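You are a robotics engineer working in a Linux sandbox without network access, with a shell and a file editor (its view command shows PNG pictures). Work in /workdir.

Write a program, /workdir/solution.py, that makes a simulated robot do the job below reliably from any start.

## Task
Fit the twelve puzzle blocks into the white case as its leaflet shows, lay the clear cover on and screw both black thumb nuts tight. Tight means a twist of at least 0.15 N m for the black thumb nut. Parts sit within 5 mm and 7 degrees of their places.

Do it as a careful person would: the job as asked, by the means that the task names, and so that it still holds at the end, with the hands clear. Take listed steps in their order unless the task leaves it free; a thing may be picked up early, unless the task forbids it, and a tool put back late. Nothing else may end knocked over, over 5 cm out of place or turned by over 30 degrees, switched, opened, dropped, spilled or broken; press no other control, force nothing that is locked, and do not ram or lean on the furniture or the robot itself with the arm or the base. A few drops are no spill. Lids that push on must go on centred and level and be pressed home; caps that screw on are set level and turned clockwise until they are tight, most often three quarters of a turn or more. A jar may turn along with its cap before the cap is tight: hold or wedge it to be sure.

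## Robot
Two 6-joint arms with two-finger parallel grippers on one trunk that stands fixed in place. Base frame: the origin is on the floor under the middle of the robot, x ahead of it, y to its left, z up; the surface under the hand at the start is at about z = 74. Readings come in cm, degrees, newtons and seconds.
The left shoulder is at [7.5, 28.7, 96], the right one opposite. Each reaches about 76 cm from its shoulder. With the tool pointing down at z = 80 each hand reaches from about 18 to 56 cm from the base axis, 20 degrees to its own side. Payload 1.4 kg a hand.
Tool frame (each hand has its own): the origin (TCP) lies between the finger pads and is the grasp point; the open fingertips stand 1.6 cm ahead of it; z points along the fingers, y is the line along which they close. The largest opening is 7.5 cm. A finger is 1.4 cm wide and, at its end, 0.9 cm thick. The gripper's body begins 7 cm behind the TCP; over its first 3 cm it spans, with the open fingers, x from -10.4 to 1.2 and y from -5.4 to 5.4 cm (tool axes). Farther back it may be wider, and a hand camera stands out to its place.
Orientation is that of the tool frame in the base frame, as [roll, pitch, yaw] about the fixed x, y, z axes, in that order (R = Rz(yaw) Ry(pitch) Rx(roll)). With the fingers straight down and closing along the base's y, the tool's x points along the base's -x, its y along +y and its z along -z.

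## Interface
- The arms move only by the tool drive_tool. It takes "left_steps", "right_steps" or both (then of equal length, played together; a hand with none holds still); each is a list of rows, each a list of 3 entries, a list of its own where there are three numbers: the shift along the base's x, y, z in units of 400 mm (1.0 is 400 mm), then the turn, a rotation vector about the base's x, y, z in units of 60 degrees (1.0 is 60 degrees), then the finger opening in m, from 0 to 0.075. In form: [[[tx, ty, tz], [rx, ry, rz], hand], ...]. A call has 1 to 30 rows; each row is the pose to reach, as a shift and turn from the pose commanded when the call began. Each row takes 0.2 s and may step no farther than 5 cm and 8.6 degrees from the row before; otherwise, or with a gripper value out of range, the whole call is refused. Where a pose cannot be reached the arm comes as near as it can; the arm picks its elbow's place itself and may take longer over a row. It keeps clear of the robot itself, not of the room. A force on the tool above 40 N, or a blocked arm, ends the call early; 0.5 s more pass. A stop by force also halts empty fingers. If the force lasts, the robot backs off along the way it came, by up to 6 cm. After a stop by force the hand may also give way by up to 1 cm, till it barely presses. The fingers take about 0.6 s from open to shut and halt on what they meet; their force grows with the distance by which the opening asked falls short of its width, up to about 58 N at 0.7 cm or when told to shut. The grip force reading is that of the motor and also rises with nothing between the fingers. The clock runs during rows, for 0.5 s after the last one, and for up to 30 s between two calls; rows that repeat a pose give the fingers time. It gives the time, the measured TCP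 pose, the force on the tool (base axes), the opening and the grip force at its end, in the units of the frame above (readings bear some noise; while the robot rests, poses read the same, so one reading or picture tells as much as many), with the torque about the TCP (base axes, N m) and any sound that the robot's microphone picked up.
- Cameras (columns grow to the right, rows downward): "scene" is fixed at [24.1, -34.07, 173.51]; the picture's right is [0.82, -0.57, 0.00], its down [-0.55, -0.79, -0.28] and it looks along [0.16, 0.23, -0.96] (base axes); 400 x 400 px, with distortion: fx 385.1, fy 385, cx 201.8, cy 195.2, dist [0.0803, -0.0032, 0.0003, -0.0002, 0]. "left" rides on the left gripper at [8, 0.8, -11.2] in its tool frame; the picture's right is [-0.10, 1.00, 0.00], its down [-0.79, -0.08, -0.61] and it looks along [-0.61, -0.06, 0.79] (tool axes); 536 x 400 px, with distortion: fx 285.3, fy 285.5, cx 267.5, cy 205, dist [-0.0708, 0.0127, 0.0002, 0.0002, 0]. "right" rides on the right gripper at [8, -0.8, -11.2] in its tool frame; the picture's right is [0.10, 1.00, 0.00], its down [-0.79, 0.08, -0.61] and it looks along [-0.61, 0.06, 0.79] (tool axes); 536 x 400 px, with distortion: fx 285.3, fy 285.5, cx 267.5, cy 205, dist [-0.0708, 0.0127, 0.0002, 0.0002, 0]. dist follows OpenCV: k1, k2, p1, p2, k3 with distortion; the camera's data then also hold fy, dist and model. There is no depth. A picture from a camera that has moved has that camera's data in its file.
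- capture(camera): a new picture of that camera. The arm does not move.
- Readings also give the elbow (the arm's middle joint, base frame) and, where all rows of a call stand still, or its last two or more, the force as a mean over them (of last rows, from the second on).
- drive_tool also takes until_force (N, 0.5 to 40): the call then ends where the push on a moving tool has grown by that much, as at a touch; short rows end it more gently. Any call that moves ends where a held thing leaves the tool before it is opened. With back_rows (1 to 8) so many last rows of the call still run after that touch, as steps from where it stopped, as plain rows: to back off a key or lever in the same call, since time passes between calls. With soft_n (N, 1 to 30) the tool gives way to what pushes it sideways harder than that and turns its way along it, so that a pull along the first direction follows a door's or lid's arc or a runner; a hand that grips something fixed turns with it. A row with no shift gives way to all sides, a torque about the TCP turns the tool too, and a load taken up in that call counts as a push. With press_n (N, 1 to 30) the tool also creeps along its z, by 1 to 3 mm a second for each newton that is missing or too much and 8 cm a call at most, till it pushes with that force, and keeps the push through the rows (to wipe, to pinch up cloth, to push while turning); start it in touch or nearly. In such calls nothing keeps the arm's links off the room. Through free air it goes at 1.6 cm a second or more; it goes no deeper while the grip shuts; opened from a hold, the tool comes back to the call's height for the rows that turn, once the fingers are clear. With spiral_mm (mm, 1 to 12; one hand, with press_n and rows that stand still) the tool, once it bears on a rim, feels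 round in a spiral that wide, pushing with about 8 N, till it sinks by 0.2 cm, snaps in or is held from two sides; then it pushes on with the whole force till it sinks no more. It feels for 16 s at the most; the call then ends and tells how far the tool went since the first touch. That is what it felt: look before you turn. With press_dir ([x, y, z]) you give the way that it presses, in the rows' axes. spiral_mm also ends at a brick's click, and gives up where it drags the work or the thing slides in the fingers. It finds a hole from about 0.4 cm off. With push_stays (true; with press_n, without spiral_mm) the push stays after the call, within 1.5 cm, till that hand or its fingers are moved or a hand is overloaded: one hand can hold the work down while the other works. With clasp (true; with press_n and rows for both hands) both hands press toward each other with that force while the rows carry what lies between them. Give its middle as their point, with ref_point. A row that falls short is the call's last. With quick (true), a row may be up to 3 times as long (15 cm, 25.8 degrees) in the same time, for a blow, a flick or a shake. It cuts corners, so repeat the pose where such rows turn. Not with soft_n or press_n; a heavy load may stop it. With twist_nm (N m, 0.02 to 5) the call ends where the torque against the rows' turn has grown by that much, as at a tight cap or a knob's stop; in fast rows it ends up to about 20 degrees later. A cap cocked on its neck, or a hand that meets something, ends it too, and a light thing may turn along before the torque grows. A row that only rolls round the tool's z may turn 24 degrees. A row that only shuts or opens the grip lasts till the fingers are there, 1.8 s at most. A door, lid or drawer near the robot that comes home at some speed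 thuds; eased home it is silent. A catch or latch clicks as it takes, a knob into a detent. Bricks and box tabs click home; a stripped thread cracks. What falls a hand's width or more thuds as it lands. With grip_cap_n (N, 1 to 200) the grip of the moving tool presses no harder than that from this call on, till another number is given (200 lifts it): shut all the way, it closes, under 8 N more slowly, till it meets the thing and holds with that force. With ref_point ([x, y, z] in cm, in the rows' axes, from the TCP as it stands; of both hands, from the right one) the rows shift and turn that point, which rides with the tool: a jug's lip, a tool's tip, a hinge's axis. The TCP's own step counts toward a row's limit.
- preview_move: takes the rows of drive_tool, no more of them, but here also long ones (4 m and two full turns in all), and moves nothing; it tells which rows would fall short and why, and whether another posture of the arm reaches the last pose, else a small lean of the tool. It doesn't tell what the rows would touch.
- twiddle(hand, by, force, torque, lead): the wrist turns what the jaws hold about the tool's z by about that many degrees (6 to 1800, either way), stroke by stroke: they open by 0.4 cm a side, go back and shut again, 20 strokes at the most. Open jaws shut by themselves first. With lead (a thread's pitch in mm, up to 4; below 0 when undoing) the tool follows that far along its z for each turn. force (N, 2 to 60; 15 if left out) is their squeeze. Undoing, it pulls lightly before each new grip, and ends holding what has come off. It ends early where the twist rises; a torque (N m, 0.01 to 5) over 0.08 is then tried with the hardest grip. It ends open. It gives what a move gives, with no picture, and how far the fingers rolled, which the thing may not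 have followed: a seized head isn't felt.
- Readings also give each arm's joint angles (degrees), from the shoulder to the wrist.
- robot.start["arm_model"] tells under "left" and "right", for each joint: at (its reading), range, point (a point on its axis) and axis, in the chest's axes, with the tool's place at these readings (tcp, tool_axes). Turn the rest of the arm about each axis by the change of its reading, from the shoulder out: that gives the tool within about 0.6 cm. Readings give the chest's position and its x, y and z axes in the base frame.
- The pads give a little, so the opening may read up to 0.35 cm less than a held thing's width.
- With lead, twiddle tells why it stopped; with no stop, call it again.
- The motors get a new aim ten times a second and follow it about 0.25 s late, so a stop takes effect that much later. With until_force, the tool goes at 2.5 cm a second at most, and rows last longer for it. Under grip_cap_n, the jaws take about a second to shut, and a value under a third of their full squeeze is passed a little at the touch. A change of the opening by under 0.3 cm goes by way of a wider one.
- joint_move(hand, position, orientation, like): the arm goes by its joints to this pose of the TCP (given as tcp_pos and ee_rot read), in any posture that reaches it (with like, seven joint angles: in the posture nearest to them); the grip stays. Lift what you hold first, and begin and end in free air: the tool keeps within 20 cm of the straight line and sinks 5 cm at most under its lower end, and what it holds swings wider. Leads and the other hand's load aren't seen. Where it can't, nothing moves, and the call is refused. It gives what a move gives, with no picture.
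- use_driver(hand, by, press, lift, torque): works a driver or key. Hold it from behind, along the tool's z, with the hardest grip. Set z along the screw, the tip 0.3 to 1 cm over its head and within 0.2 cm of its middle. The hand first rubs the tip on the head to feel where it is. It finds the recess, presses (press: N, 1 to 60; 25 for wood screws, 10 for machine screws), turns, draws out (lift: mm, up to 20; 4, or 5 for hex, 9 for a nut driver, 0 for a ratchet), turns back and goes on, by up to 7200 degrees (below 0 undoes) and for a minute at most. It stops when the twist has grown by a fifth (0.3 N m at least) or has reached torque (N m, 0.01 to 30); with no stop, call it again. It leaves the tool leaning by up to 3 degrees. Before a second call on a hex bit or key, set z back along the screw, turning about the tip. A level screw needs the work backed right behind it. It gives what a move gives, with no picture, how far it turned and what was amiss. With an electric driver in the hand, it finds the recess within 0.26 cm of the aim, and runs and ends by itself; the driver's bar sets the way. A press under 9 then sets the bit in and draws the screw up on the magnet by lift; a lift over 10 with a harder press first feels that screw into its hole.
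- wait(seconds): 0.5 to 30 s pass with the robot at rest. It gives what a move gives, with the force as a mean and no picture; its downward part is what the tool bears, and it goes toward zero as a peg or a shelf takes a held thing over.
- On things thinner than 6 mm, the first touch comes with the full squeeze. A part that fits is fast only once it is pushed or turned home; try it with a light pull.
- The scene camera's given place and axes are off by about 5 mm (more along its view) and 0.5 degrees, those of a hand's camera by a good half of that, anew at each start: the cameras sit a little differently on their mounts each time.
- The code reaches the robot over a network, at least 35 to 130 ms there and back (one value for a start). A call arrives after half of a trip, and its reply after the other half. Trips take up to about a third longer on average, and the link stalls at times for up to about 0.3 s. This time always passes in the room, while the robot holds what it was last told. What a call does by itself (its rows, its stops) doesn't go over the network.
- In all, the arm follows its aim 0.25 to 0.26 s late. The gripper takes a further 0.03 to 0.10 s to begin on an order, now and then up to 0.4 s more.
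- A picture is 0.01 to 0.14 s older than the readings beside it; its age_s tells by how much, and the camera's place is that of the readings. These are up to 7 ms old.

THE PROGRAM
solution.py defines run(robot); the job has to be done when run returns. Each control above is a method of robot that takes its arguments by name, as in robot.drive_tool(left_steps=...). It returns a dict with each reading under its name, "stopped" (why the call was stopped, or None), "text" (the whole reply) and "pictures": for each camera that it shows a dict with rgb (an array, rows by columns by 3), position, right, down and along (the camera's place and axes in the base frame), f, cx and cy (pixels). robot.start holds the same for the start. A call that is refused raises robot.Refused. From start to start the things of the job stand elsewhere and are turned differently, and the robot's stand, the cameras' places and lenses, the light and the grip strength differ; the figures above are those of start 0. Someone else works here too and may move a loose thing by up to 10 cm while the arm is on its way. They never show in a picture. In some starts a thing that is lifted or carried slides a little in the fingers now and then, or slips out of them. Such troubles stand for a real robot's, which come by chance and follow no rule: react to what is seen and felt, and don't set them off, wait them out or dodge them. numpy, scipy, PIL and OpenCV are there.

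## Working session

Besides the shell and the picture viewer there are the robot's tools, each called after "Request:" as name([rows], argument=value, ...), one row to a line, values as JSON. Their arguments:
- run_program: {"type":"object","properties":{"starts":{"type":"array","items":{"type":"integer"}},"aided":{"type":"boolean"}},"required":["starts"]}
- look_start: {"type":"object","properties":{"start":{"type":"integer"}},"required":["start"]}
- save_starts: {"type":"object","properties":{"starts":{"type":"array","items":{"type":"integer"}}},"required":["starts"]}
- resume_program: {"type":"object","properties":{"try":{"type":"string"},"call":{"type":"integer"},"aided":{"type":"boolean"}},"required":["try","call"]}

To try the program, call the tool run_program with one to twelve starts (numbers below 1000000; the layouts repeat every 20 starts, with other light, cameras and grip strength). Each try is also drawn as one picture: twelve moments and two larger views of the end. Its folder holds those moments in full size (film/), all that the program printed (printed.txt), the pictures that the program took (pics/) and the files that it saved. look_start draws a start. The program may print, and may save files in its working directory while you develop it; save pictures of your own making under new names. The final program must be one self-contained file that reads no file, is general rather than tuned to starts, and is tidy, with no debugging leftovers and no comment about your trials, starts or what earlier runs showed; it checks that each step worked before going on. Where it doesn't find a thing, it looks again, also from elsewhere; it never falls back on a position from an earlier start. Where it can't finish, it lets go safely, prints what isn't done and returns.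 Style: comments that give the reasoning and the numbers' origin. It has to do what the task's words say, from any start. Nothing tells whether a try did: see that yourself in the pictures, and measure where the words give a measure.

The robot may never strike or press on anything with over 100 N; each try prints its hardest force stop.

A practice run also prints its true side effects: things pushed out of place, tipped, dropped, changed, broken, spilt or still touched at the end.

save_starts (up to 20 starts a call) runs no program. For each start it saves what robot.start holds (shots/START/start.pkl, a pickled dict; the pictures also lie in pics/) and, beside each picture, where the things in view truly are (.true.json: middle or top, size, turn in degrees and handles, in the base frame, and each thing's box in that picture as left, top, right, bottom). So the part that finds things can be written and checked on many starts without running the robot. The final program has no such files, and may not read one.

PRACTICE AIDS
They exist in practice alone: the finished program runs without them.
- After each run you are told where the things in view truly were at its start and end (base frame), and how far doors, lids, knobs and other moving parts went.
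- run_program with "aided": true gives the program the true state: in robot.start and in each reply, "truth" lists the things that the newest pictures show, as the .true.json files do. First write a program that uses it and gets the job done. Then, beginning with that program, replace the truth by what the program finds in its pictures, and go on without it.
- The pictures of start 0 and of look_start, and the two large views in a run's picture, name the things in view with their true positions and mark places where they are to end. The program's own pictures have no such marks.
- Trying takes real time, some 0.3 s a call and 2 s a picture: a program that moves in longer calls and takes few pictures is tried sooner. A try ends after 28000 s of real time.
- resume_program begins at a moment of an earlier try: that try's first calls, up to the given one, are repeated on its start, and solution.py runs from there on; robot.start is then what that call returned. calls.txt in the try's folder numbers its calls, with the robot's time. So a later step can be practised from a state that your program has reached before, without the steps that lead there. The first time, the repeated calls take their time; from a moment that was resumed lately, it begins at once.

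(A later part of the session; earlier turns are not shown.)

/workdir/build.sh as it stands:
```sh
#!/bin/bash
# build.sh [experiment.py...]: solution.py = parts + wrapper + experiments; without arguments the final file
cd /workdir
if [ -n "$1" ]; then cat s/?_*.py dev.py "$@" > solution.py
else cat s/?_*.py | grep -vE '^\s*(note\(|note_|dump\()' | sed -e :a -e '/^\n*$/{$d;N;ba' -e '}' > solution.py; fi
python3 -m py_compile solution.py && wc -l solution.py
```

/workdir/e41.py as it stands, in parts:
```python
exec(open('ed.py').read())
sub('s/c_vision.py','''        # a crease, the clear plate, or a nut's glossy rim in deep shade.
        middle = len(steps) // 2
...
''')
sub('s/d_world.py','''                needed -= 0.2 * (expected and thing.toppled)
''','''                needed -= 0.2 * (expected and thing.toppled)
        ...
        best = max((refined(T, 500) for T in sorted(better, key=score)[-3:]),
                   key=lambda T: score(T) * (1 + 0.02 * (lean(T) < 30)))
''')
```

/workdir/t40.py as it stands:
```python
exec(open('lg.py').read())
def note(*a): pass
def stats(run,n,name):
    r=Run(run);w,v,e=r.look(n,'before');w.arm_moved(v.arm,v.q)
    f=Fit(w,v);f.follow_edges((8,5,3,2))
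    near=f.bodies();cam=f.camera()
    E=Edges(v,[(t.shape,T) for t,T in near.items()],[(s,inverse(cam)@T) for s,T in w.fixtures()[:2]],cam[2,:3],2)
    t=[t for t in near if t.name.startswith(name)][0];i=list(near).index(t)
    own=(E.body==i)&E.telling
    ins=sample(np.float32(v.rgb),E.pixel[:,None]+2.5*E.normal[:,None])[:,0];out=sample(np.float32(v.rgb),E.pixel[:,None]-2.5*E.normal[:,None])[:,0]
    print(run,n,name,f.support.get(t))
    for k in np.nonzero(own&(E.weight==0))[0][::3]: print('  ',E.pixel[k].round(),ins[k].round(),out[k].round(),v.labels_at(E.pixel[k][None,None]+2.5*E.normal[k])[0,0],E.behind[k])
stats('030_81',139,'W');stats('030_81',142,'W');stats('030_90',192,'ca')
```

```bash
cd /workdir; export OMP_NUM_THREADS=1; sed -i "s#'s/c_vision.py'#'c_vision'#; s#'s/d_world.py'#'d_world'#; s#0.02 \* (lean#0.03 * (lean#" e41.py; python3 e41.py; python3 t40.py | grep 030; grep -h "stances" runs/0[2-3]*/notes.txt | cut -c1-150 | tail -50
```

```text
030_81 139 W (np.float64(0.7037037037037037), np.int64(27))
030_81 142 W (np.float64(0.7142857142857143), np.int64(28))
030_90 192 ca (np.float64(0.5608108108108109), np.int64(148))
 851.3 #347 p135 stances [(87, 3915), (78, 3985), (72, 4512), (17, 4645), (14, 4829), (137, 5506), (29, 5653), (1, 6536)]
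 898.0 #365 p142 stances [(36, 6564), (36, 6564), (3, 7402), (3, 7402), (90, 7484), (90, 7484), (90, 7525), (90, 7525)]
 947.9 #389 p151 stances [(15, 6524), (15, 6524), (6, 6640), (6, 6640), (91, 6896), (91, 6896), (92, 7026), (92, 7026)]
 998.2 #413 p160 stances [(17, 6418), (17, 6418), (1, 6471), (1, 6471), (91, 6778), (91, 6778), (89, 6825), (89, 6825)]
1049.8 #439 p170 stances [(8, 6352), (8, 6352), (2, 6399), (2, 6399), (90, 6535), (90, 6535), (90, 6548), (90, 6548)]
1095.3 #461 p178 stances [(8, 6426), (8, 6426), (0, 6434), (0, 6434), (91, 6675), (91, 6675), (87, 6683), (87, 6683)]
1142.1 #483 p186 stances [(17, 6402), (17, 6402), (3, 6478), (3, 6478), (90, 6701), (90, 6701), (89, 6717), (89, 6717)]
 138.4 #52 p22 stances [(94, 4387), (170, 4473), (173, 4540), (90, 4709), (90, 4724), (2, 5134), (89, 5208), (88, 5952)]
 196.2 #76 p31 stances [(91, 4396), (177, 4704), (92, 5203), (84, 5316), (6, 6344), (1, 6594), (1, 6655), (0, 6679)]
 312.5 #119 p46 stances [(173, 4533), (92, 4612), (91, 4838), (90, 4944), (89, 5028), (24, 5677), (4, 6455), (1, 6554)]
 543.0 #216 p81 stances [(9, 7065), (9, 7065), (12, 7145), (12, 7145), (90, 7155), (90, 7155), (89, 7165), (89, 7165)]
 598.9 #240 p90 stances [(6, 6510), (6, 6510), (93, 6653), (93, 6653), (88, 6714), (88, 6714), (15, 6715), (15, 6715)]
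 656.9 #264 p99 stances [(42, 6444), (42, 6444), (1, 6568), (1, 6568), (90, 6903), (90, 6903), (89, 6915), (89, 6915)]
 709.4 #286 p107 stances [(33, 5769), (33, 5769), (1, 5999), (1, 5999), (91, 6302), (91, 6302), (90, 6320), (90, 6320)]
 766.9 #310 p116 stances [(17, 6206), (17, 6206), (3, 6283), (3, 6283), (90, 6437), (90, 6437), (93, 6562), (93, 6562)]
 135.5 #53 p22 stances [(90, 4413), (176, 4543), (85, 5100), (86, 5437), (15, 5664), (11, 5819), (4, 6337), (1, 6367)]
 192.6 #73 p30 stances [(178, 4615), (88, 4652), (81, 5121), (91, 5603), (8, 6096), (5, 6262), (6, 6265), (2, 6573)]
 246.6 #92 p37 stances [(173, 4411), (174, 4415), (95, 4809), (90, 4828), (88, 4837), (21, 5500), (5, 6180), (0, 6344)]
 331.5 #127 p50 stances [(166, 4904), (86, 5184), (87, 5231), (101, 5292), (78, 5868), (23, 6309), (13, 6510), (2, 6886)]
 420.7 #163 p63 stances [(177, 4256), (83, 4466), (178, 4783), (28, 5389), (8, 6149), (4, 6192), (2, 6279), (1, 6285)]
 478.0 #185 p72 stances [(95, 4648), (179, 4725), (74, 5114), (3, 6078), (1, 6084), (0, 6106), (0, 6114), (0, 6116)]
 529.0 #204 p79 stances [(12, 6754), (12, 6754), (2, 7261), (2, 7261), (91, 7410), (91, 7410), (91, 7498), (91, 7498)]
 208.9 #90 p35 stances [(172, 4749), (89, 5151), (92, 5175), (87, 5221), (85, 5346), (22, 5833), (7, 6576), (0, 6805)]
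 358.4 #149 p56 stances [(93, 4469), (89, 4480), (92, 4557), (1, 4566), (68, 5048), (17, 5877), (11, 6148), (2, 6490)]
 465.0 #194 p73 stances [(2, 4190), (97, 4440), (100, 4579), (176, 4731), (5, 5932), (4, 5978), (0, 6066), (0, 6068)]
 537.2 #220 p82 stances [(33, 4525), (33, 4525), (1, 4627), (1, 4627), (84, 4824), (84, 4824), (94, 4833), (94, 4833)]
 589.8 #244 p91 stances [(3, 5678), (3, 5678), (1, 5719), (1, 5719), (94, 5994), (94, 5994), (92, 6003), (92, 6003)]
 646.2 #268 p100 stances [(8, 6044), (8, 6044), (2, 6148), (2, 6148), (87, 6359), (87, 6359), (90, 6395), (90, 6395)]
 704.6 #292 p109 stances [(31, 5690), (31, 5690), (3, 5914), (3, 5914), (93, 6200), (93, 6200), (86, 6209), (86, 6209)]
 756.0 #314 p117 stances [(35, 6374), (35, 6374), (2, 6455), (2, 6455), (90, 6754), (90, 6754), (88, 6789), (88, 6789)]
 590.1 #295 p118 stances [(108, 3628), (92, 4339), (90, 4386), (3, 4783), (1, 4869), (11, 5231), (2, 5676), (0, 5761)]
 517.0 #251 p96 stances [(171, 5165), (95, 5195), (87, 5196), (88, 5535), (18, 5739), (15, 6029), (5, 6201), (2, 6230)]
 524.8 #254 p99 stances [(91, 3578), (90, 3936), (177, 4126), (177, 4281), (85, 4373), (97, 4568), (5, 5447), (0, 5692)]
 144.2 #55 p23 stances [(17, 6769), (17, 6769), (88, 7075), (88, 7075), (98, 7086), (98, 7086), (1, 7181), (1, 7181)]
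 192.5 #74 p32 stances [(20, 5746), (20, 5746), (92, 6248), (92, 6248), (92, 6287), (92, 6287), (1, 6352), (1, 6352)]
 336.0 #146 p60 stances [(2, 4165), (171, 4325), (178, 4540), (23, 5268), (9, 5329), (12, 5377), (4, 5436), (1, 5521)]
 630.2 #294 p119 stances [(76, 5543), (76, 5543), (7, 6476), (7, 6476), (5, 6547), (5, 6547), (3, 6642), (3, 6642)]
1236.3 #609 p242 stances [(5, 2374), (5, 2374), (6, 3422), (6, 3422), (1, 3871), (1, 3871), (0, 4105), (0, 4105)]
 118.2 #47 p20 stances [(25, -701), (25, -701), (0, 3507), (0, 3507), (2, 3774), (2, 3774), (0, 3921), (0, 3921)]
 514.2 #246 p97 stances [(3, 4889), (155, 5041), (176, 5209), (18, 5844), (20, 5879), (6, 6000), (9, 6025), (1, 6088)]
 825.3 #423 p172 stances [(93, 4736), (86, 4778), (85, 4907), (90, 4969), (78, 5689), (8, 6588), (8, 6635), (2, 6890)]
 602.7 #288 p115 stances [(93, 3888), (88, 3928), (17, 4272), (12, 4447), (2, 4665), (12, 4793), (6, 5154), (0, 5346)]
 654.1 #304 p122 stances [(107, 3572), (92, 4384), (90, 4390), (4, 4802), (0, 4899), (2, 5640), (0, 5774), (0, 5779)]
 805.2 #394 p155 stances [(91, 3983), (2, 4391), (89, 5519), (89, 5549), (32, 5670), (5, 6099), (2, 6160), (1, 6247)]
1151.7 #549 p198 stances [(35, 2453), (35, 2453), (14, 2578), (14, 2578), (3, 2675), (3, 2675), (1, 2684), (1, 2684)]
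 131.6 #51 p22 stances [(27, 5974), (27, 5974), (97, 6671), (97, 6671), (83, 6722), (83, 6722), (2, 6755), (2, 6755)]
 144.6 #54 p23 stances [(18, 6693), (18, 6693), (85, 6925), (85, 6925), (94, 6933), (94, 6933), (2, 7032), (2, 7032)]
 191.8 #70 p30 stances [(22, 5617), (22, 5617), (87, 5773), (87, 5773), (84, 5790), (84, 5790), (1, 5793), (1, 5793)]
 245.4 #92 p38 stances [(11, 6458), (11, 6458), (87, 6684), (87, 6684), (95, 6761), (95, 6761), (0, 6796), (0, 6796)]
 682.1 #347 p140 stances [(7, 2616), (7, 2616), (2, 3108), (2, 3108), (1, 3382), (1, 3382), (0, 3507), (0, 3507)]
```

```bash
cd /workdir; grep -c "RIGHT I" runs/*/notes.txt | grep -v ':0'; for d in $(grep -l "RIGHT I" runs/*/notes.txt); do echo $d; grep -E "MOVE I|RIGHT I|TROUBLE|fallen I|dragged|TOPPLE" $d | head -7 | cut -c1-140; done
```

```text
runs/023_start2/notes.txt:5
runs/023_start6/notes.txt:5
runs/023_start7/notes.txt:5
runs/025_start2/notes.txt:5
runs/025_start56/notes.txt:5
runs/025_start6/notes.txt:10
runs/026_start1/notes.txt:4
runs/026_start6/notes.txt:1
runs/026_start7/notes.txt:4
runs/027_start75/notes.txt:2
runs/030_start95/notes.txt:1
runs/023_start2/notes.txt
 123.8 #50 p21 fallen I [52.35 28.9  74.88] lean 95 [0.81 0.59] 6421.0 6547.0
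 123.8 #50 p21 RIGHT I 95 left
 142.3 #56 p23 dragged [15.18  8.72  9.43] [1.  0.9 3.9]
 156.6 #64 p27 fallen I [53.87 30.01 74.73] lean 85 [-0.8  -0.59] 7244.0 7366.0
 156.6 #64 p27 RIGHT I 85 left
 178.6 #72 p30 dragged [-2.23 -4.61  8.35] [-2.  -0.3  2.2]
 193.2 #80 p34 fallen I [53.69 29.33 74.92] lean 96 [0.8  0.59] 7353.0 7439.0
runs/023_start6/notes.txt
 126.7 #52 p22 fallen I [44.71  9.85 74.78] lean 91 [ 0.97 -0.24] 6753.0 6945.0
 126.7 #52 p22 RIGHT I 91 left
 148.3 #60 p25 dragged [15.84 -4.67  9.41] [ 0.7 -1.3  3.9]
 164.4 #68 p29 fallen I [46.6   9.41 74.83] lean 91 [-0.97  0.24] 6687.0 6817.0
 164.4 #68 p29 RIGHT I 91 left
 188.5 #76 p32 dragged [-3.95 -0.19  9.11] [-2.3  1.1  4. ]
 205.6 #84 p36 fallen I [46.01  9.29 74.77] lean 91 [ 0.97 -0.24] 7284.0 7448.0
runs/023_start7/notes.txt
 127.3 #53 p22 fallen I [38.64 22.88 74.01] lean 1 [-0.02  0.01] 7008.0 7296.0
 312.6 #123 p48 dragged [-0.36  1.92 -2.41] [-1.4  1.  -0.1]
 404.0 #160 p63 dragged [ 0.68 -4.31  9.85] [ 1.1 -0.2  5. ]
 438.4 #176 p70 dragged [ 0.79 -3.68  9.62] [0.  0.2 5.2]
 596.0 #235 p92 TROUBLE the N is not where it was
 603.2 #241 p95 TROUBLE the N is not where it was
 625.2 #252 p99 dragged [14.93 -6.08  9.97] [ 0.3 -1.2  5.4]
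runs/025_start2/notes.txt
 134.5 #53 p21 fallen I [ 37.99 -19.81  74.03] lean 1 [-0.01  0.01] 6374.0 6918.0
 459.7 #179 p67 fallen I [34.11 30.32 74.94] lean 93 [-0.11  0.99] 7192.0 7320.0
 459.7 #179 p67 RIGHT I 93 ('left', 0)
 515.8 #205 p77 fallen I [29.98 32.13 74.9 ] lean 92 [ 0.14 -0.99] 6953.0 7045.0
 515.8 #205 p77 RIGHT I 92 ('left', 0)
 551.1 #219 p81 TROUBLE the left arm did not get there (out of reach)
 551.9 #220 p81 TROUBLE the left arm did not get there (out of reach)
runs/025_start56/notes.txt
 128.0 #51 p21 fallen I [57.55 19.67 74.81] lean 92 [ 0.98 -0.2 ] 7677.0 7877.0
 128.0 #51 p21 RIGHT I 92 None
 128.0 #51 p21 MOVE I left w 0 yaw -11 tilt 32 drag [-3.43  0.69 -0.  ]
 140.9 #53 p22 TROUBLE the I is not where it was
 140.9 #54 p23 RIGHT I 103 None
 140.9 #54 p23 MOVE I left w 0 yaw 48 tilt 32 drag [-4.65 -5.23 -0.  ]
 147.4 #56 p24 TROUBLE the I is not where it was
runs/025_start6/notes.txt
 120.6 #50 p21 fallen I [47.4   8.73 74.82] lean 89 [-0.4  -0.92] 6876.0 7058.0
 120.6 #50 p21 RIGHT I 89 ('left', 12)
 173.0 #74 p30 fallen I [46.37  8.82 74.83] lean 89 [-0.47 -0.88] 6688.0 6886.0
 173.0 #74 p30 RIGHT I 89 ('left', 12)
 229.4 #98 p39 fallen I [46.63  4.68 74.87] lean 94 [ 0.54 -0.84] 7625.0 7919.0
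 229.4 #98 p39 RIGHT I 94 ('left', 12)
 283.1 #120 p47 fallen I [46.92  4.53 74.79] lean 90 [ 0.54 -0.84] 7490.0 7670.0
runs/026_start1/notes.txt
 242.2 #88 p35 TROUBLE the right arm did not get there (out of reach)
 342.7 #128 p49 TROUBLE there is no free way for the right arm
 392.5 #148 p56 TROUBLE the right arm did not get there (out of reach)
 440.4 #168 p63 TROUBLE the left arm did not get there (out of reach)
 472.4 #186 p70 TROUBLE there is no free way for the left arm
 543.0 #216 p81 fallen I [41.84  8.92 74.91] lean 90 [ 0.22 -0.98] 7192.0 7306.0
 543.0 #216 p81 RIGHT I 90 ('left', 0)
runs/026_start6/notes.txt
 269.9 #100 p40 TROUBLE there is no free way for the right arm
 354.9 #135 p53 TROUBLE there is no free way for the right arm
 529.0 #204 p79 fallen I [36.79 11.2  74.8 ] lean 92 [ 0.83 -0.55] 7523.0 7659.0
 529.0 #204 p79 RIGHT I 92 ('right', 42)
 557.9 #215 p83 TROUBLE there is no free way for the right arm
 562.0 #217 p84 TROUBLE there is no free way for the right arm
 562.0 #218 p85 TROUBLE there is no free way for the right arm
runs/026_start7/notes.txt
 100.1 #42 p18 TROUBLE there is no free way for the right arm
 133.8 #59 p24 TROUBLE there is no free way for the right arm
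 251.9 #102 p39 TROUBLE the left arm did not get there (out of reach)
 304.8 #123 p46 TROUBLE the right arm did not get there (out of reach)
 391.7 #162 p61 TROUBLE there is no free way for the left arm
 537.2 #220 p82 fallen I [ 42.59 -21.11  74.9 ] lean 94 [-0.27  0.96] 4897.0 5029.0
 537.2 #220 p82 RIGHT I 94 ('right', 42)
runs/027_start75/notes.txt
  99.4 #37 p16 MOVE I left w 0 yaw 2 tilt 48 drag [-6.99 -0.33 -0.  ]
 132.8 #47 p19 dragged [9.98 0.75 5.44] [ 0.1 -0.7  1.5]
 144.2 #55 p23 fallen I [66.49 31.18 75.13] lean 100 [-0.92  0.35] 7193.0 7461.0
 144.2 #55 p23 RIGHT I 100 None
 144.2 #55 p23 MOVE I left w 0 yaw 31 tilt 40 drag [-5.97 -3.66 -0.  ]
 156.8 #57 p24 TROUBLE the I is not where it was
 156.8 #58 p25 RIGHT I 84 None
runs/030_start95/notes.txt
 101.3 #37 p16 MOVE I left w 0 yaw 2 tilt 48 drag [-6.99 -0.32 -0.  ]
 134.0 #46 p19 dragged [7.83 0.31 5.32] [ 1.4 -0.5  1.4]
 144.6 #54 p23 fallen I [65.4  31.32 74.09] lean 2 [-0.03  0.03] 7084.0 7602.0
 144.6 #54 p23 MOVE I left w 0 yaw 1 tilt 48 drag [-3.5  -0.08 -0.  ]
 179.9 #62 p26 dragged [7.4  0.03 3.97] [0.8 1.6 1. ]
 191.8 #70 p30 fallen I [61.64 31.65 74.78] lean 84 [ 0.93 -0.34] 5815.0 6569.0
 191.8 #70 p30 RIGHT I 84 ('left', -12)
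```

```bash
cd /workdir; sed -i 's#1 + 0.03 \* (lean#1 + 0.02 * (lean#' s/d_world.py; rm -rf s_bak12; cp -r s s_bak12; ./build.sh; grep -nE "note|dump|DEV|open\(" solution.py; awk 'length>110' solution.py; python3 -m pyflakes solution.py 2>&1 | head
```

```text
2399 solution.py
python3.13: No module named pyflakes
```

Request:
run_program(starts=[104,108,109,112,114,116,117,119,100,101,115,106])

```text
start 104: the program ran to its end; ended at 1456 s after 733 calls; force stops 0; side effects: none; picture: runs/031_start104/film.png
truly, at the start (base frame, cm): puzzle case middle [41.6, -6.9, 75.9], turned -88.0 degrees; straight puzzle block middle [71.9, 21.2, 74.9], turned -100.0 degrees; squat puzzle block middle [36.9, 26.7, 74.9], turned 145.0 degrees; branched puzzle block middle [60.6, -21.9, 74.9], turned -81.0 degrees; corner puzzle block middle [52.7, -35.3, 74.9], turned -50.0 degrees; elbow puzzle block middle [61.1, -35.2, 74.9], turned -171.0 degrees; cross puzzle block middle [45.8, 15.8, 74.9], turned -4.0 degrees; forked puzzle block middle [39.7, -25.3, 74.9], turned 155.0 degrees; zigzag puzzle block middle [53.2, 15.3, 74.9], turned -120.0 degrees; arch puzzle block middle [43.2, -34.4, 74.9], turned 48.0 degrees; hammer puzzle block middle [44.0, 25.6, 74.9], turned 97.0 degrees; stair puzzle block middle [38.6, 10.2, 74.9], turned 102.0 degrees; stepped puzzle block middle [52.2, -24.1, 74.9], turned 105.0 degrees; window cover middle [55.2, -5.2, 75.1], turned -92.0 degrees; black thumb nut middle [64.1, 26.4, 74.7], turned 62.0 degrees; black thumb nut middle [60.6, 20.9, 74.7], turned -122.0 degrees
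truly, at the end (base frame, cm): puzzle case middle [40.9, -7.0, 75.9], turned -88.0 degrees; straight puzzle block middle [41.3, 0.3, 75.4], turned -88.0 degrees; squat puzzle block middle [42.9, -2.1, 75.4], turned -87.0 degrees; branched puzzle block middle [44.0, -6.8, 75.4], turned -88.0 degrees; corner puzzle block middle [43.4, -12.5, 75.4], turned -87.0 degrees; elbow puzzle block middle [42.5, -10.2, 75.4], turned -89.0 degrees; cross puzzle block middle [41.5, -4.6, 75.4], turned 93.0 degrees; forked puzzle block middle [40.0, -7.9, 75.4], turned -87.0 degrees; zigzag puzzle block middle [40.2, -11.0, 75.4], turned -88.0 degrees; arch puzzle block middle [38.7, -13.5, 75.4], turned -88.0 degrees; hammer puzzle block middle [38.2, -1.4, 75.4], turned -87.0 degrees; stair puzzle block middle [38.4, -4.8, 75.4], turned -87.0 degrees; stepped puzzle block middle [37.7, -8.8, 75.4], turned -87.0 degrees; window cover middle [40.8, -7.1, 77.5], turned -88.0 degrees; black thumb nut middle [40.5, 2.8, 77.5], turned -141.0 degrees; black thumb nut middle [41.3, -16.8, 77.5], turned -141.0 degrees

start 108: the program ran to its end; ended at 1295 s after 640 calls; force stops 0; side effects: none; picture: runs/031_start108/film.png
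truly, at the start (base frame, cm): puzzle case middle [37.6, 9.6, 75.9], turned -83.0 degrees; straight puzzle block middle [68.0, 37.1, 74.9], turned 44.0 degrees; squat puzzle block middle [45.6, 30.7, 74.9], turned 89.0 degrees; branched puzzle block middle [44.5, -24.3, 74.9], turned 83.0 degrees; corner puzzle block middle [31.3, -8.5, 74.9], turned 109.0 degrees; elbow puzzle block middle [52.0, -15.2, 74.9], turned 3.0 degrees; cross puzzle block middle [40.0, 41.8, 74.9], turned -174.0 degrees; forked puzzle block middle [44.4, -8.5, 74.9], turned 2.0 degrees; zigzag puzzle block middle [31.7, 38.9, 74.9], turned -18.0 degrees; arch puzzle block middle [36.8, -22.3, 74.9], turned -155.0 degrees; hammer puzzle block middle [48.3, 37.0, 74.9], turned 158.0 degrees; stair puzzle block middle [31.0, 29.2, 74.9], turned -85.0 degrees; stepped puzzle block middle [52.5, -8.1, 74.9], turned 95.0 degrees; window cover middle [51.5, 9.0, 75.1], turned -90.0 degrees; black thumb nut middle [57.3, 35.1, 74.7], turned 4.0 degrees; black thumb nut middle [27.8, 15.2, 74.7], turned -14.0 degrees
truly, at the end (base frame, cm): puzzle case middle [37.6, 9.4, 75.9], turned -83.0 degrees; straight puzzle block middle [37.6, 16.6, 75.4], turned 96.0 degrees; squat puzzle block middle [39.4, 14.4, 75.4], turned -83.0 degrees; branched puzzle block middle [40.7, 9.7, 75.4], turned -84.0 degrees; cross puzzle block middle [38.2, 11.8, 75.4], turned -84.0 degrees; hammer puzzle block middle [34.6, 14.7, 75.4], turned -84.0 degrees; stair puzzle block middle [35.1, 11.5, 75.4], turned -84.0 degrees; stepped puzzle block middle [34.7, 7.4, 75.4], turned -83.0 degrees; window cover middle [37.5, 9.4, 77.5], turned -84.0 degrees; black thumb nut middle [36.5, 19.1, 77.5], turned 107.0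 degrees; brass thumb nut middle [36.5, -28.5, 74.7], turned 0.0 degrees; clamp bar middle [44.6, -39.0, 74.4], turned -90.0 degrees; blanking block middle [44.6, -55.5, 75.2], turned 0.0 degrees; pressure gauge middle [53.0, -48.5, 77.9], turned -90.0 degrees; valve gasket middle [53.0, -43.0, 75.3], turned -90.0 degrees; valve gasket middle [53.0, -28.0, 75.3], turned -90.0 degrees

start 109: the program ran to its end; ended at 1254 s after 628 calls; force stops 0; side effects: none; picture: runs/031_start109/film.png
truly, at the start (base frame, cm): puzzle case middle [30.6, -0.4, 75.9], turned -94.0 degrees; straight puzzle block middle [44.2, 30.0, 74.9], turned 116.0 degrees; squat puzzle block middle [24.1, 26.4, 74.9], turned -78.0 degrees; branched puzzle block middle [50.6, -29.6, 74.9], turned -98.0 degrees; corner puzzle block middle [42.7, -29.9, 74.9], turned 1.0 degrees; elbow puzzle block middle [61.4, -30.3, 74.9], turned 169.0 degrees; cross puzzle block middle [40.0, 22.5, 74.9], turned 100.0 degrees; forked puzzle block middle [49.2, -19.3, 74.9], turned 46.0 degrees; zigzag puzzle block middle [31.3, 25.5, 74.9], turned 87.0 degrees; arch puzzle block middle [34.0, -28.3, 74.9], turned 163.0 degrees; hammer puzzle block middle [46.3, 14.7, 74.9], turned -76.0 degrees; stair puzzle block middle [23.6, 17.7, 74.9], turned 130.0 degrees; stepped puzzle block middle [34.8, -18.4, 74.9], turned -160.0 degrees; window cover middle [45.9, -1.9, 75.1], turned -87.0 degrees; black thumb nut middle [35.1, 17.0, 74.7], turned -94.0 degrees; black thumb nut middle [49.7, 22.4, 74.7], turned -9.0 degrees
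truly, at the end (base frame, cm): puzzle case middle [30.8, -0.8, 75.9], turned -94.0 degrees; straight puzzle block middle [32.1, 6.4, 75.4], turned 86.0 degrees; squat puzzle block middle [33.5, 3.9, 75.4], turned -94.0 degrees; branched puzzle block middle [33.9, -0.9, 75.4], turned -94.0 degrees; corner puzzle block middle [32.8, -6.4, 75.4], turned -94.0 degrees; elbow puzzle block middle [32.2, -4.0, 75.4], turned -94.0 degrees; cross puzzle block middle [31.7, 1.6, 75.4], turned 86.0 degrees; forked puzzle block middle [30.0, -1.5, 75.4], turned -93.0 degrees; zigzag puzzle block middle [29.8, -4.6, 75.4], turned 86.0 degrees; arch puzzle block middle [28.0, -6.9, 75.4], turned -94.0 degrees; hammer puzzle block middle [28.8, 5.0, 75.4], turned -93.0 degrees; stair puzzle block middle [28.5, 1.8, 75.4], turned -95.0 degrees; stepped puzzle block middle [27.5, -2.2, 75.4], turned -94.0 degrees; window cover middle [30.7, -0.8, 77.5], turned -94.0 degrees; black thumb nut middle [30.1, -10.5, 77.5], turned -28.0 degrees; black thumb nut middle [31.4, 9.0, 77.5], turned -36.0 degrees

start 112: the program ran to its end; ended at 1461 s after 736 calls; force stops 0; side effects: none; picture: runs/031_start112/film.png
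truly, at the start (base frame, cm): puzzle case middle [41.5, 4.0, 75.9], turned -90.0 degrees; straight puzzle block middle [66.7, 37.3, 74.9], turned 107.0 degrees; squat puzzle block middle [39.3, 28.3, 74.9], turned 35.0 degrees; branched puzzle block middle [47.4, -27.9, 74.9], turned 86.0 degrees; corner puzzle block middle [37.4, -25.5, 74.9], turned -136.0 degrees; elbow puzzle block middle [46.7, -12.2, 74.9], turned 84.0 degrees; cross puzzle block middle [37.1, 36.5, 74.9], turned 126.0 degrees; forked puzzle block middle [33.9, -11.1, 74.9], turned 77.0 degrees; zigzag puzzle block middle [50.2, 28.2, 74.9], turned 119.0 degrees; arch puzzle block middle [40.8, -16.9, 74.9], turned 11.0 degrees; hammer puzzle block middle [45.0, 36.1, 74.9], turned -159.0 degrees; stair puzzle block middle [39.1, 20.3, 74.9], turned 86.0 degrees; stepped puzzle block middle [57.2, -18.4, 74.9], turned 55.0 degrees; window cover middle [57.3, 5.4, 75.1], turned -90.0 degrees; black thumb nut middle [57.7, 22.9, 74.7], turned -143.0 degrees; black thumb nut middle [60.6, 28.6, 74.7], turned 167.0 degrees
truly, at the end (base frame, cm): puzzle case middle [41.3, 3.8, 75.9], turned -90.0 degrees; straight puzzle block middle [42.0, 11.1, 75.4], turned 90.0 degrees; squat puzzle block middle [43.6, 8.8, 75.4], turned -90.0 degrees; branched puzzle block middle [44.4, 3.8, 75.4], turned -89.0 degrees; corner puzzle block middle [43.7, -1.8, 75.4], turned -89.0 degrees; elbow puzzle block middle [43.0, 0.6, 75.4], turned -89.0 degrees; cross puzzle block middle [42.0, 6.4, 75.4], turned -179.0 degrees; forked puzzle block middle [40.5, 3.0, 75.4], turned -89.0 degrees; zigzag puzzle block middle [40.5, -0.1, 75.4], turned 90.0 degrees; arch puzzle block middle [38.9, -2.5, 75.4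], turned -90.0 degrees; hammer puzzle block middle [38.8, 9.5, 75.4], turned -89.0 degrees; stair puzzle block middle [38.9, 6.4, 75.4], turned -89.0 degrees; stepped puzzle block middle [38.2, 2.3, 75.4], turned -89.0 degrees; window cover middle [41.3, 3.8, 77.5], turned -90.0 degrees; black thumb nut middle [41.3, -6.0, 77.5], turned 165.0 degrees; black thumb nut middle [41.2, 13.6, 77.5], turned -97.0 degrees
Held up, as the right hand could not be lined up.

start 114: the program ran to its end; ended at 1323 s after 645 calls; force stops 0; side effects: none; picture: runs/031_start114/film.png
truly, at the start (base frame, cm): puzzle case middle [37.2, 4.5, 75.9], turned -86.0 degrees; straight puzzle block middle [57.9, 33.2, 74.9], turned 120.0 degrees; squat puzzle block middle [42.4, 36.4, 74.9], turned 79.0 degrees; branched puzzle block middle [48.9, -11.0, 74.9], turned -20.0 degrees; corner puzzle block middle [31.0, -14.4, 74.9], turned 156.0 degrees; elbow puzzle block middle [53.9, -21.6, 74.9], turned -139.0 degrees; cross puzzle block middle [49.4, 31.5, 74.9], turned 13.0 degrees; forked puzzle block middle [62.2, -26.6, 74.9], turned -126.0 degrees; zigzag puzzle block middle [33.7, 29.2, 74.9], turned 45.0 degrees; arch puzzle block middle [43.6, -20.7, 74.9], turned 86.0 degrees; hammer puzzle block middle [47.3, 23.7, 74.9], turned 116.0 degrees; stair puzzle block middle [37.6, 20.8, 74.9], turned -136.0 degrees; stepped puzzle block middle [34.0, -27.3, 74.9], turned 26.0 degrees; window cover middle [52.6, 5.0, 75.1], turned -90.0 degrees; black thumb nut middle [30.8, 20.9, 74.7], turned 81.0 degrees; black thumb nut middle [55.4, 26.2, 74.7], turned 12.0 degrees
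truly, at the end (base frame, cm): puzzle case middle [36.6, 4.6, 75.9], turned -86.0 degrees; straight puzzle block middle [36.8, 11.8, 75.4], turned 94.0 degrees; squat puzzle block middle [38.5, 9.5, 75.4], turned -86.0 degrees; branched puzzle block middle [39.7, 4.8, 75.4], turned -86.0 degrees; corner puzzle block middle [39.3, -0.9, 75.4], turned -85.0 degrees; elbow puzzle block middle [38.4, 1.4, 75.4], turned -86.0 degrees; cross puzzle block middle [37.1, 7.0, 75.4], turned 95.0 degrees; forked puzzle block middle [35.9, 3.7, 75.4], turned -86.0 degrees; zigzag puzzle block middle [36.1, 0.5, 75.4], turned 93.0 degrees; arch puzzle block middle [34.6, -2.0, 75.4], turned -86.0 degrees; hammer puzzle block middle [33.7, 10.0, 75.4], turned -86.0 degrees; stair puzzle block middle [34.0, 6.8, 75.4], turned -85.0 degrees; stepped puzzle block middle [33.5, 2.7, 75.4], turned -86.0 degrees; window cover middle [36.5, 4.4, 77.5], turned 94.0 degrees; black thumb nut middle [37.4, -5.2, 77.5], turned 0.0 degrees; black thumb nut middle [35.9, 14.4, 77.5], turned -8.0 degrees

start 116: the program ran to its end; ended at 1467 s after 729 calls; force stops 0; side effects: none; picture: runs/031_start116/film.png
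truly, at the start (base frame, cm): puzzle case middle [40.0, 5.3, 75.9], turned -91.0 degrees; straight puzzle block middle [56.7, 35.5, 74.9], turned 75.0 degrees; squat puzzle block middle [34.7, 27.2, 74.9], turned -115.0 degrees; branched puzzle block middle [64.2, -24.0, 74.9], turned -75.0 degrees; corner puzzle block middle [53.1, -15.5, 74.9], turned 23.0 degrees; elbow puzzle block middle [54.2, -23.8, 74.9], turned -13.0 degrees; cross puzzle block middle [50.6, 21.8, 74.9], turned 140.0 degrees; forked puzzle block middle [44.0, -12.6, 74.9], turned 18.0 degrees; zigzag puzzle block middle [42.6, 27.3, 74.9], turned 97.0 degrees; arch puzzle block middle [35.8, -12.8, 74.9], turned 64.0 degrees; hammer puzzle block middle [53.1, 29.1, 74.9], turned 88.0 degrees; stair puzzle block middle [40.0, 20.5, 74.9], turned -90.0 degrees; stepped puzzle block middle [42.7, -24.6, 74.9], turned 148.0 degrees; window cover middle [55.6, 2.8, 75.1], turned -93.0 degrees; black thumb nut middle [70.6, 30.8, 74.7], turned 144.0 degrees; black thumb nut middle [39.5, 34.2, 74.7], turned 67.0 degrees
truly, at the end (base frame, cm): puzzle case middle [39.8, 4.8, 75.9], turned -91.0 degrees; straight puzzle block middle [40.7, 12.0, 75.4], turned 88.0 degrees; squat puzzle block middle [42.2, 9.5, 75.4], turned -91.0 degrees; branched puzzle block middle [42.9, 4.7, 75.4], turned -91.0 degrees; corner puzzle block middle [42.0, -0.9, 75.4], turned -91.0 degrees; elbow puzzle block middle [41.3, 1.5, 75.4], turned -91.0 degrees; cross puzzle block middle [40.6, 7.1, 75.4], turned -1.0 degrees; forked puzzle block middle [39.0, 4.0, 75.4], turned -91.0 degrees; zigzag puzzle block middle [38.9, 0.9, 75.4], turned -91.0 degrees; arch puzzle block middle [37.3, -1.6, 75.4],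 turned -91.0 degrees; hammer puzzle block middle [37.5, 10.5, 75.4], turned -91.0 degrees; stair puzzle block middle [37.4, 7.3, 75.4], turned -91.0 degrees; stepped puzzle block middle [36.6, 3.3, 75.4], turned -91.0 degrees; window cover middle [39.7, 4.8, 77.5], turned 89.0 degrees; black thumb nut middle [40.0, 14.6, 77.5], turned 115.0 degrees; black thumb nut middle [39.6, -5.0, 77.5], turned -169.0 degrees

start 117: the program ran to its end; ended at 1440 s after 721 calls; force stops 0; side effects: none; picture: runs/031_start117/film.png
truly, at the start (base frame, cm): puzzle case middle [40.6, 6.6, 75.9], turned -88.0 degrees; straight puzzle block middle [37.0, 41.4, 74.9], turned 133.0 degrees; squat puzzle block middle [46.9, 24.2, 74.9], turned -171.0 degrees; branched puzzle block middle [68.9, -19.2, 74.9], turned -52.0 degrees; corner puzzle block middle [48.6, -17.2, 74.9], turned -141.0 degrees; elbow puzzle block middle [59.6, -18.1, 74.9], turned 165.0 degrees; cross puzzle block middle [67.4, 37.3, 74.9], turned 102.0 degrees; forked puzzle block middle [36.0, -12.1, 74.9], turned -175.0 degrees; zigzag puzzle block middle [37.4, 28.3, 74.9], turned 140.0 degrees; arch puzzle block middle [36.3, -19.7, 74.9], turned -165.0 degrees; hammer puzzle block middle [46.6, 33.8, 74.9], turned -73.0 degrees; stair puzzle block middle [57.4, 27.4, 74.9], turned 33.0 degrees; stepped puzzle block middle [53.4, -6.5, 74.9], turned 11.0 degrees; window cover middle [56.0, 9.2, 75.1], turned -90.0 degrees; black thumb nut middle [34.2, 21.4, 74.7], turned 36.0 degrees; black thumb nut middle [33.7, 34.8, 74.7], turned 75.0 degrees
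truly, at the end (base frame, cm): puzzle case middle [40.8, 6.4, 75.9], turned -89.0 degrees; straight puzzle block middle [41.5, 13.6, 75.4], turned 91.0 degrees; squat puzzle block middle [43.1, 11.2, 75.4], turned -89.0 degrees; branched puzzle block middle [44.0, 6.5, 75.4], turned -89.0 degrees; corner puzzle block middle [43.3, 0.9, 75.4], turned -88.0 degrees; elbow puzzle block middle [42.4, 3.3, 75.4], turned -88.0 degrees; cross puzzle block middle [41.6, 8.8, 75.4], turned -89.0 degrees; forked puzzle block middle [40.0, 5.6, 75.4], turned -89.0 degrees; zigzag puzzle block middle [40.1, 2.5, 75.4], turned 92.0 degrees; arch puzzle block middle [38.6, 0.1, 75.4], turned -88.0 degrees; hammer puzzle block middle [38.4, 12.0, 75.4], turned -89.0 degrees; stair puzzle block middle [38.4, 8.9, 75.4], turned -89.0 degrees; stepped puzzle block middle [37.7, 4.8, 75.4], turned -89.0 degrees; window cover middle [40.7, 6.6, 77.5], turned 91.0 degrees; black thumb nut middle [40.5, 16.2, 77.5], turned 8.0 degrees; black thumb nut middle [41.0, -3.4, 77.5], turned 171.0 degrees

start 119: the program ran to its end; ended at 1434 s after 709 calls; force stops 0; side effects: none; picture: runs/031_start119/film.png
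truly, at the start (base frame, cm): puzzle case middle [39.9, -11.1, 75.9], turned -87.0 degrees; straight puzzle block middle [69.2, 16.7, 74.9], turned 31.0 degrees; squat puzzle block middle [44.3, 13.7, 74.9], turned 132.0 degrees; branched puzzle block middle [57.6, -31.0, 74.9], turned 101.0 degrees; corner puzzle block middle [58.1, -41.6, 74.9], turned -83.0 degrees; elbow puzzle block middle [36.8, -44.4, 74.9], turned -95.0 degrees; cross puzzle block middle [51.3, 13.8, 74.9], turned 173.0 degrees; forked puzzle block middle [40.4, -30.6, 74.9], turned 84.0 degrees; zigzag puzzle block middle [46.5, 5.1, 74.9], turned -7.0 degrees; arch puzzle block middle [48.6, -41.6, 74.9], turned -66.0 degrees; hammer puzzle block middle [34.1, 15.4, 74.9], turned -96.0 degrees; stair puzzle block middle [37.4, 5.6, 74.9], turned -75.0 degrees; stepped puzzle block middle [48.9, -29.4, 74.9], turned 87.0 degrees; window cover middle [56.3, -11.1, 75.1], turned 91.0 degrees; black thumb nut middle [59.0, 5.3, 74.7], turned -37.0 degrees; black thumb nut middle [53.7, 6.9, 74.7], turned -25.0 degrees
truly, at the end (base frame, cm): puzzle case middle [39.4, -11.7, 75.9], turned -85.0 degrees; straight puzzle block middle [39.5, -4.4, 75.4], turned 95.0 degrees; squat puzzle block middle [41.3, -6.6, 75.4], turned -85.0 degrees; branched puzzle block middle [42.5, -11.5, 75.4], turned -85.0 degrees; corner puzzle block middle [42.2, -17.1, 75.4], turned -85.0 degrees; elbow puzzle block middle [41.3, -14.8, 75.4], turned -85.0 degrees; cross puzzle block middle [39.9, -9.3, 75.4], turned -85.0 degrees; forked puzzle block middle [38.6, -12.5, 75.4], turned -85.0 degrees; zigzag puzzle block middle [39.0, -15.7, 75.4], turned 93.0 degrees; arch puzzle block middle [37.5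, -18.2, 75.4], turned -85.0 degrees; hammer puzzle block middle [36.5, -6.4, 75.4], turned -85.0 degrees; stair puzzle block middle [36.7, -9.6, 75.4], turned -85.0 degrees; stepped puzzle block middle [36.3, -13.6, 75.4], turned -85.0 degrees; window cover middle [39.3, -11.8, 77.5], turned -85.0 degrees; black thumb nut middle [38.4, -1.9, 77.5], turned -23.0 degrees; black thumb nut middle [40.3, -21.5, 77.5], turned -44.0 degrees

start 100: the program ran to its end; ended at 1418 s after 714 calls; force stops 0; side effects: none; picture: runs/031_start100/film.png
truly, at the start (base frame, cm): puzzle case middle [42.4, -3.0, 75.9], turned -90.0 degrees; straight puzzle block middle [34.3, 18.0, 74.9], turned -169.0 degrees; squat puzzle block middle [50.6, 23.9, 74.9], turned 44.0 degrees; branched puzzle block middle [60.0, -23.0, 74.9], turned -90.0 degrees; corner puzzle block middle [52.9, -25.6, 74.9], turned -140.0 degrees; elbow puzzle block middle [63.6, -32.2, 74.9], turned 55.0 degrees; cross puzzle block middle [67.7, 21.1, 74.9], turned -7.0 degrees; forked puzzle block middle [43.6, -26.0, 74.9], turned -97.0 degrees; zigzag puzzle block middle [57.5, 10.5, 74.9], turned 19.0 degrees; arch puzzle block middle [45.6, -36.4, 74.9], turned 175.0 degrees; hammer puzzle block middle [40.4, 16.0, 74.9], turned -91.0 degrees; stair puzzle block middle [36.2, 27.3, 74.9], turned 60.0 degrees; stepped puzzle block middle [36.7, -34.7, 74.9], turned 168.0 degrees; window cover middle [56.5, -6.0, 75.1], turned -90.0 degrees; black thumb nut middle [33.6, 10.8, 74.7], turned 175.0 degrees; black thumb nut middle [59.9, 19.2, 74.7], turned -135.0 degrees
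truly, at the end (base frame, cm): puzzle case middle [42.4, -3.0, 75.9], turned -89.0 degrees; straight puzzle block middle [43.1, 4.3, 75.4], turned -89.0 degrees; squat puzzle block middle [44.7, 2.0, 75.4], turned -89.0 degrees; branched puzzle block middle [45.6, -3.0, 75.4], turned -89.0 degrees; corner puzzle block middle [44.9, -8.6, 75.4], turned -89.0 degrees; elbow puzzle block middle [44.2, -6.2, 75.4], turned -89.0 degrees; cross puzzle block middle [43.3, -0.5, 75.4], turned -179.0 degrees; forked puzzle block middle [41.7, -3.6, 75.4], turned -88.0 degrees; zigzag puzzle block middle [41.8, -6.9, 75.4], turned 91.0 degrees; arch puzzle block middle [40.2, -9.5, 75.4], turned -89.0 degrees; hammer puzzle block middle [39.8, 2.7, 75.4], turned -89.0 degrees; stair puzzle block middle [40.0, -0.6, 75.4], turned -88.0 degrees; stepped puzzle block middle [39.4, -4.6, 75.4], turned -88.0 degrees; window cover middle [42.4, -3.0, 77.5], turned -89.0 degrees; black thumb nut middle [42.6, -12.8, 77.5], turned 152.0 degrees; black thumb nut middle [42.2, 6.8, 77.5], turned -40.0 degrees

start 101: the program ran to its end; ended at 1247 s after 645 calls; force stops 0; side effects: none; picture: runs/031_start101/film.png
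truly, at the start (base frame, cm): puzzle case middle [38.0, -4.9, 75.9], turned -86.0 degrees; straight puzzle block middle [52.2, 26.4, 74.9], turned -7.0 degrees; squat puzzle block middle [32.4, 20.7, 74.9], turned 3.0 degrees; branched puzzle block middle [51.2, -28.6, 74.9], turned -112.0 degrees; corner puzzle block middle [31.6, -35.8, 74.9], turned 151.0 degrees; elbow puzzle block middle [59.5, -32.8, 74.9], turned 149.0 degrees; cross puzzle block middle [44.3, 25.7, 74.9], turned -69.0 degrees; forked puzzle block middle [31.5, -25.5, 74.9], turned 160.0 degrees; zigzag puzzle block middle [42.0, 15.7, 74.9], turned -37.0 degrees; arch puzzle block middle [43.4, -21.6, 74.9], turned -39.0 degrees; hammer puzzle block middle [50.7, 14.9, 74.9], turned -139.0 degrees; stepped puzzle block middle [44.6, -30.7, 74.9], turned 95.0 degrees; window cover middle [51.5, -6.0, 75.1], turned -90.0 degrees; black thumb nut middle [30.2, 12.0, 74.7], turned 20.0 degrees; black thumb nut middle [32.0, 27.1, 74.7], turned 17.0 degrees; brass thumb nut middle [36.5, -43.5, 74.7], turned 0.0 degrees
truly, at the end (base frame, cm): puzzle case middle [37.9, -4.9, 75.9], turned -87.0 degrees; straight puzzle block middle [38.3, 2.4, 75.4], turned -87.0 degrees; squat puzzle block middle [40.0, 0.1, 75.4], turned -88.0 degrees; branched puzzle block middle [41.0, -4.7, 75.4], turned -87.0 degrees; corner puzzle block middle [40.5, -10.3, 75.4], turned -87.0 degrees; elbow puzzle block middle [39.7, -8.0, 75.4], turned -87.0 degrees; cross puzzle block middle [38.6, -2.5, 75.4], turned 3.0 degrees; forked puzzle block middle [37.2, -5.7, 75.4], turned -87.0 degrees; zigzag puzzle block middle [37.4, -8.9, 75.4], turned -87.0 degrees; arch puzzle block middle [35.9, -11.4,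 75.4], turned -87.0 degrees; hammer puzzle block middle [35.2, 0.6, 75.4], turned -87.0 degrees; stair puzzle block middle [35.4, -2.7, 75.4], turned -87.0 degrees; stepped puzzle block middle [34.9, -6.7, 75.4], turned -87.0 degrees; window cover middle [37.9, -4.9, 77.5], turned -87.0 degrees; black thumb nut middle [38.4, -14.7, 77.5], turned -3.0 degrees; black thumb nut middle [37.4, 4.9, 77.5], turned -6.0 degrees

start 115: the program ran to its end; ended at 1682 s after 791 calls; force stops 0; side effects: none; picture: runs/031_start115/film.png
truly, at the start (base frame, cm): puzzle case middle [42.9, 4.6, 75.9], turned -85.0 degrees; straight puzzle block middle [72.5, 31.1, 74.9], turned -21.0 degrees; squat puzzle block middle [37.8, 37.0, 74.9], turned -111.0 degrees; branched puzzle block middle [53.8, -17.8, 74.9], turned 25.0 degrees; corner puzzle block middle [36.8, -20.9, 74.9], turned -178.0 degrees; elbow puzzle block middle [67.4, -26.1, 74.9], turned 87.0 degrees; cross puzzle block middle [41.0, 28.5, 74.9], turned -153.0 degrees; forked puzzle block middle [37.5, -11.0, 74.9], turned 84.0 degrees; zigzag puzzle block middle [51.3, 35.4, 74.9], turned 119.0 degrees; arch puzzle block middle [44.4, -15.5, 74.9], turned -85.0 degrees; hammer puzzle block middle [59.5, 33.0, 74.9], turned 67.0 degrees; stair puzzle block middle [49.5, 22.8, 74.9], turned -79.0 degrees; stepped puzzle block middle [44.9, -26.4, 74.9], turned 41.0 degrees; window cover middle [57.6, 3.1, 75.1], turned -90.0 degrees; black thumb nut middle [32.1, 4.3, 74.7], turned 138.0 degrees; black thumb nut middle [34.6, 21.1, 74.7], turned 55.0 degrees
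truly, at the end (base frame, cm): puzzle case middle [43.0, 4.3, 75.9], turned -85.0 degrees; straight puzzle block middle [43.2, 11.6, 75.4], turned -86.0 degrees; squat puzzle block middle [45.0, 9.2, 75.4], turned -85.0 degrees; branched puzzle block middle [46.2, 4.6, 75.4], turned -85.0 degrees; elbow puzzle block middle [44.9, 1.3, 75.4], turned -85.0 degrees; cross puzzle block middle [43.7, 6.7, 75.4], turned -85.0 degrees; forked puzzle block middle [42.3, 3.4, 75.4], turned -85.0 degrees; hammer puzzle block middle [40.2, 9.8, 75.4], turned -84.0 degrees; stair puzzle block middle [40.5, 6.5, 75.4], turned -86.0 degrees; window cover middle [43.0, 4.4, 77.5], turned -85.0 degrees; black thumb nut middle [42.1, 14.1, 77.5], turned 37.0 degrees; brass thumb nut middle [41.5, -33.5, 74.7], turned 0.0 degrees; clamp bar middle [49.6, -44.0, 74.4], turned -90.0 degrees; blanking block middle [49.6, -60.5, 75.2], turned 0.0 degrees; valve gasket middle [58.0, -48.0, 75.3], turned -90.0 degrees; pressure gauge middle [58.0, -53.5, 77.9], turned -90.0 degrees
Held up, as the V is not where it was.

start 106: the program ran to its end; ended at 1659 s after 778 calls; force stops 0; side effects: none; picture: runs/031_start106/film.png
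truly, at the start (base frame, cm): puzzle case middle [29.5, -11.2, 75.9], turned -89.0 degrees; straight puzzle block middle [42.5, 8.0, 74.9], turned 41.0 degrees; squat puzzle block middle [33.6, 19.6, 74.9], turned 73.0 degrees; branched puzzle block middle [50.8, -29.1, 74.9], turned -84.0 degrees; corner puzzle block middle [55.6, -39.5, 74.9], turned 64.0 degrees; elbow puzzle block middle [44.5, -37.5, 74.9], turned -99.0 degrees; cross puzzle block middle [43.3, 22.4, 74.9], turned 87.0 degrees; forked puzzle block middle [27.5, -42.5, 74.9], turned 79.0 degrees; zigzag puzzle block middle [25.2, 7.9, 74.9], turned -10.0 degrees; arch puzzle block middle [25.0, -33.0, 74.9], turned 65.0 degrees; hammer puzzle block middle [53.8, 23.3, 74.9], turned 164.0 degrees; stair puzzle block middle [58.9, 15.5, 74.9], turned 89.0 degrees; stepped puzzle block middle [35.8, -28.9, 74.9], turned -70.0 degrees; window cover middle [43.5, -10.8, 75.1], turned -94.0 degrees; black thumb nut middle [34.3, 6.1, 74.7], turned 84.0 degrees; black thumb nut middle [52.7, 15.6, 74.7], turned -174.0 degrees
truly, at the end (base frame, cm): puzzle case middle [29.7, -11.0, 75.9], turned -87.0 degrees; straight puzzle block middle [30.1, -3.8, 75.4], turned 93.0 degrees; squat puzzle block middle [31.8, -6.0, 75.4], turned -88.0 degrees; branched puzzle block middle [32.8, -10.8, 75.4], turned -88.0 degrees; corner puzzle block middle [32.4, -16.5, 75.4], turned -86.0 degrees; elbow puzzle block middle [31.4, -14.3, 75.4], turned -86.0 degrees; cross puzzle block middle [30.4, -8.6, 75.4], turned 94.0 degrees; forked puzzle block middle [28.9, -11.8, 75.4], turned -87.0 degrees; zigzag puzzle block middle [29.1, -15.0, 75.4], turned -87.0 degrees; arch puzzle block middle [27.6,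 -17.4, 75.4], turned -87.0 degrees; hammer puzzle block middle [27.0, -5.5, 75.4], turned -88.0 degrees; stair puzzle block middle [27.1, -8.7, 75.4], turned -88.0 degrees; stepped puzzle block middle [26.6, -12.7, 75.4], turned -86.0 degrees; window cover middle [29.7, -11.0, 77.5], turned -87.0 degrees; black thumb nut middle [30.1, -20.8, 77.5], turned 64.0 degrees; black thumb nut middle [29.2, -1.2, 77.5], turned -45.0 degrees
Held up, as the right arm fell short.
Held up, as the right arm fell short.
Held up, as the right arm fell short.
Held up, as the right arm fell short.
Held up, as the W is not where it was.
Held up, as the W could not be brought into a hold that suits its place.
```

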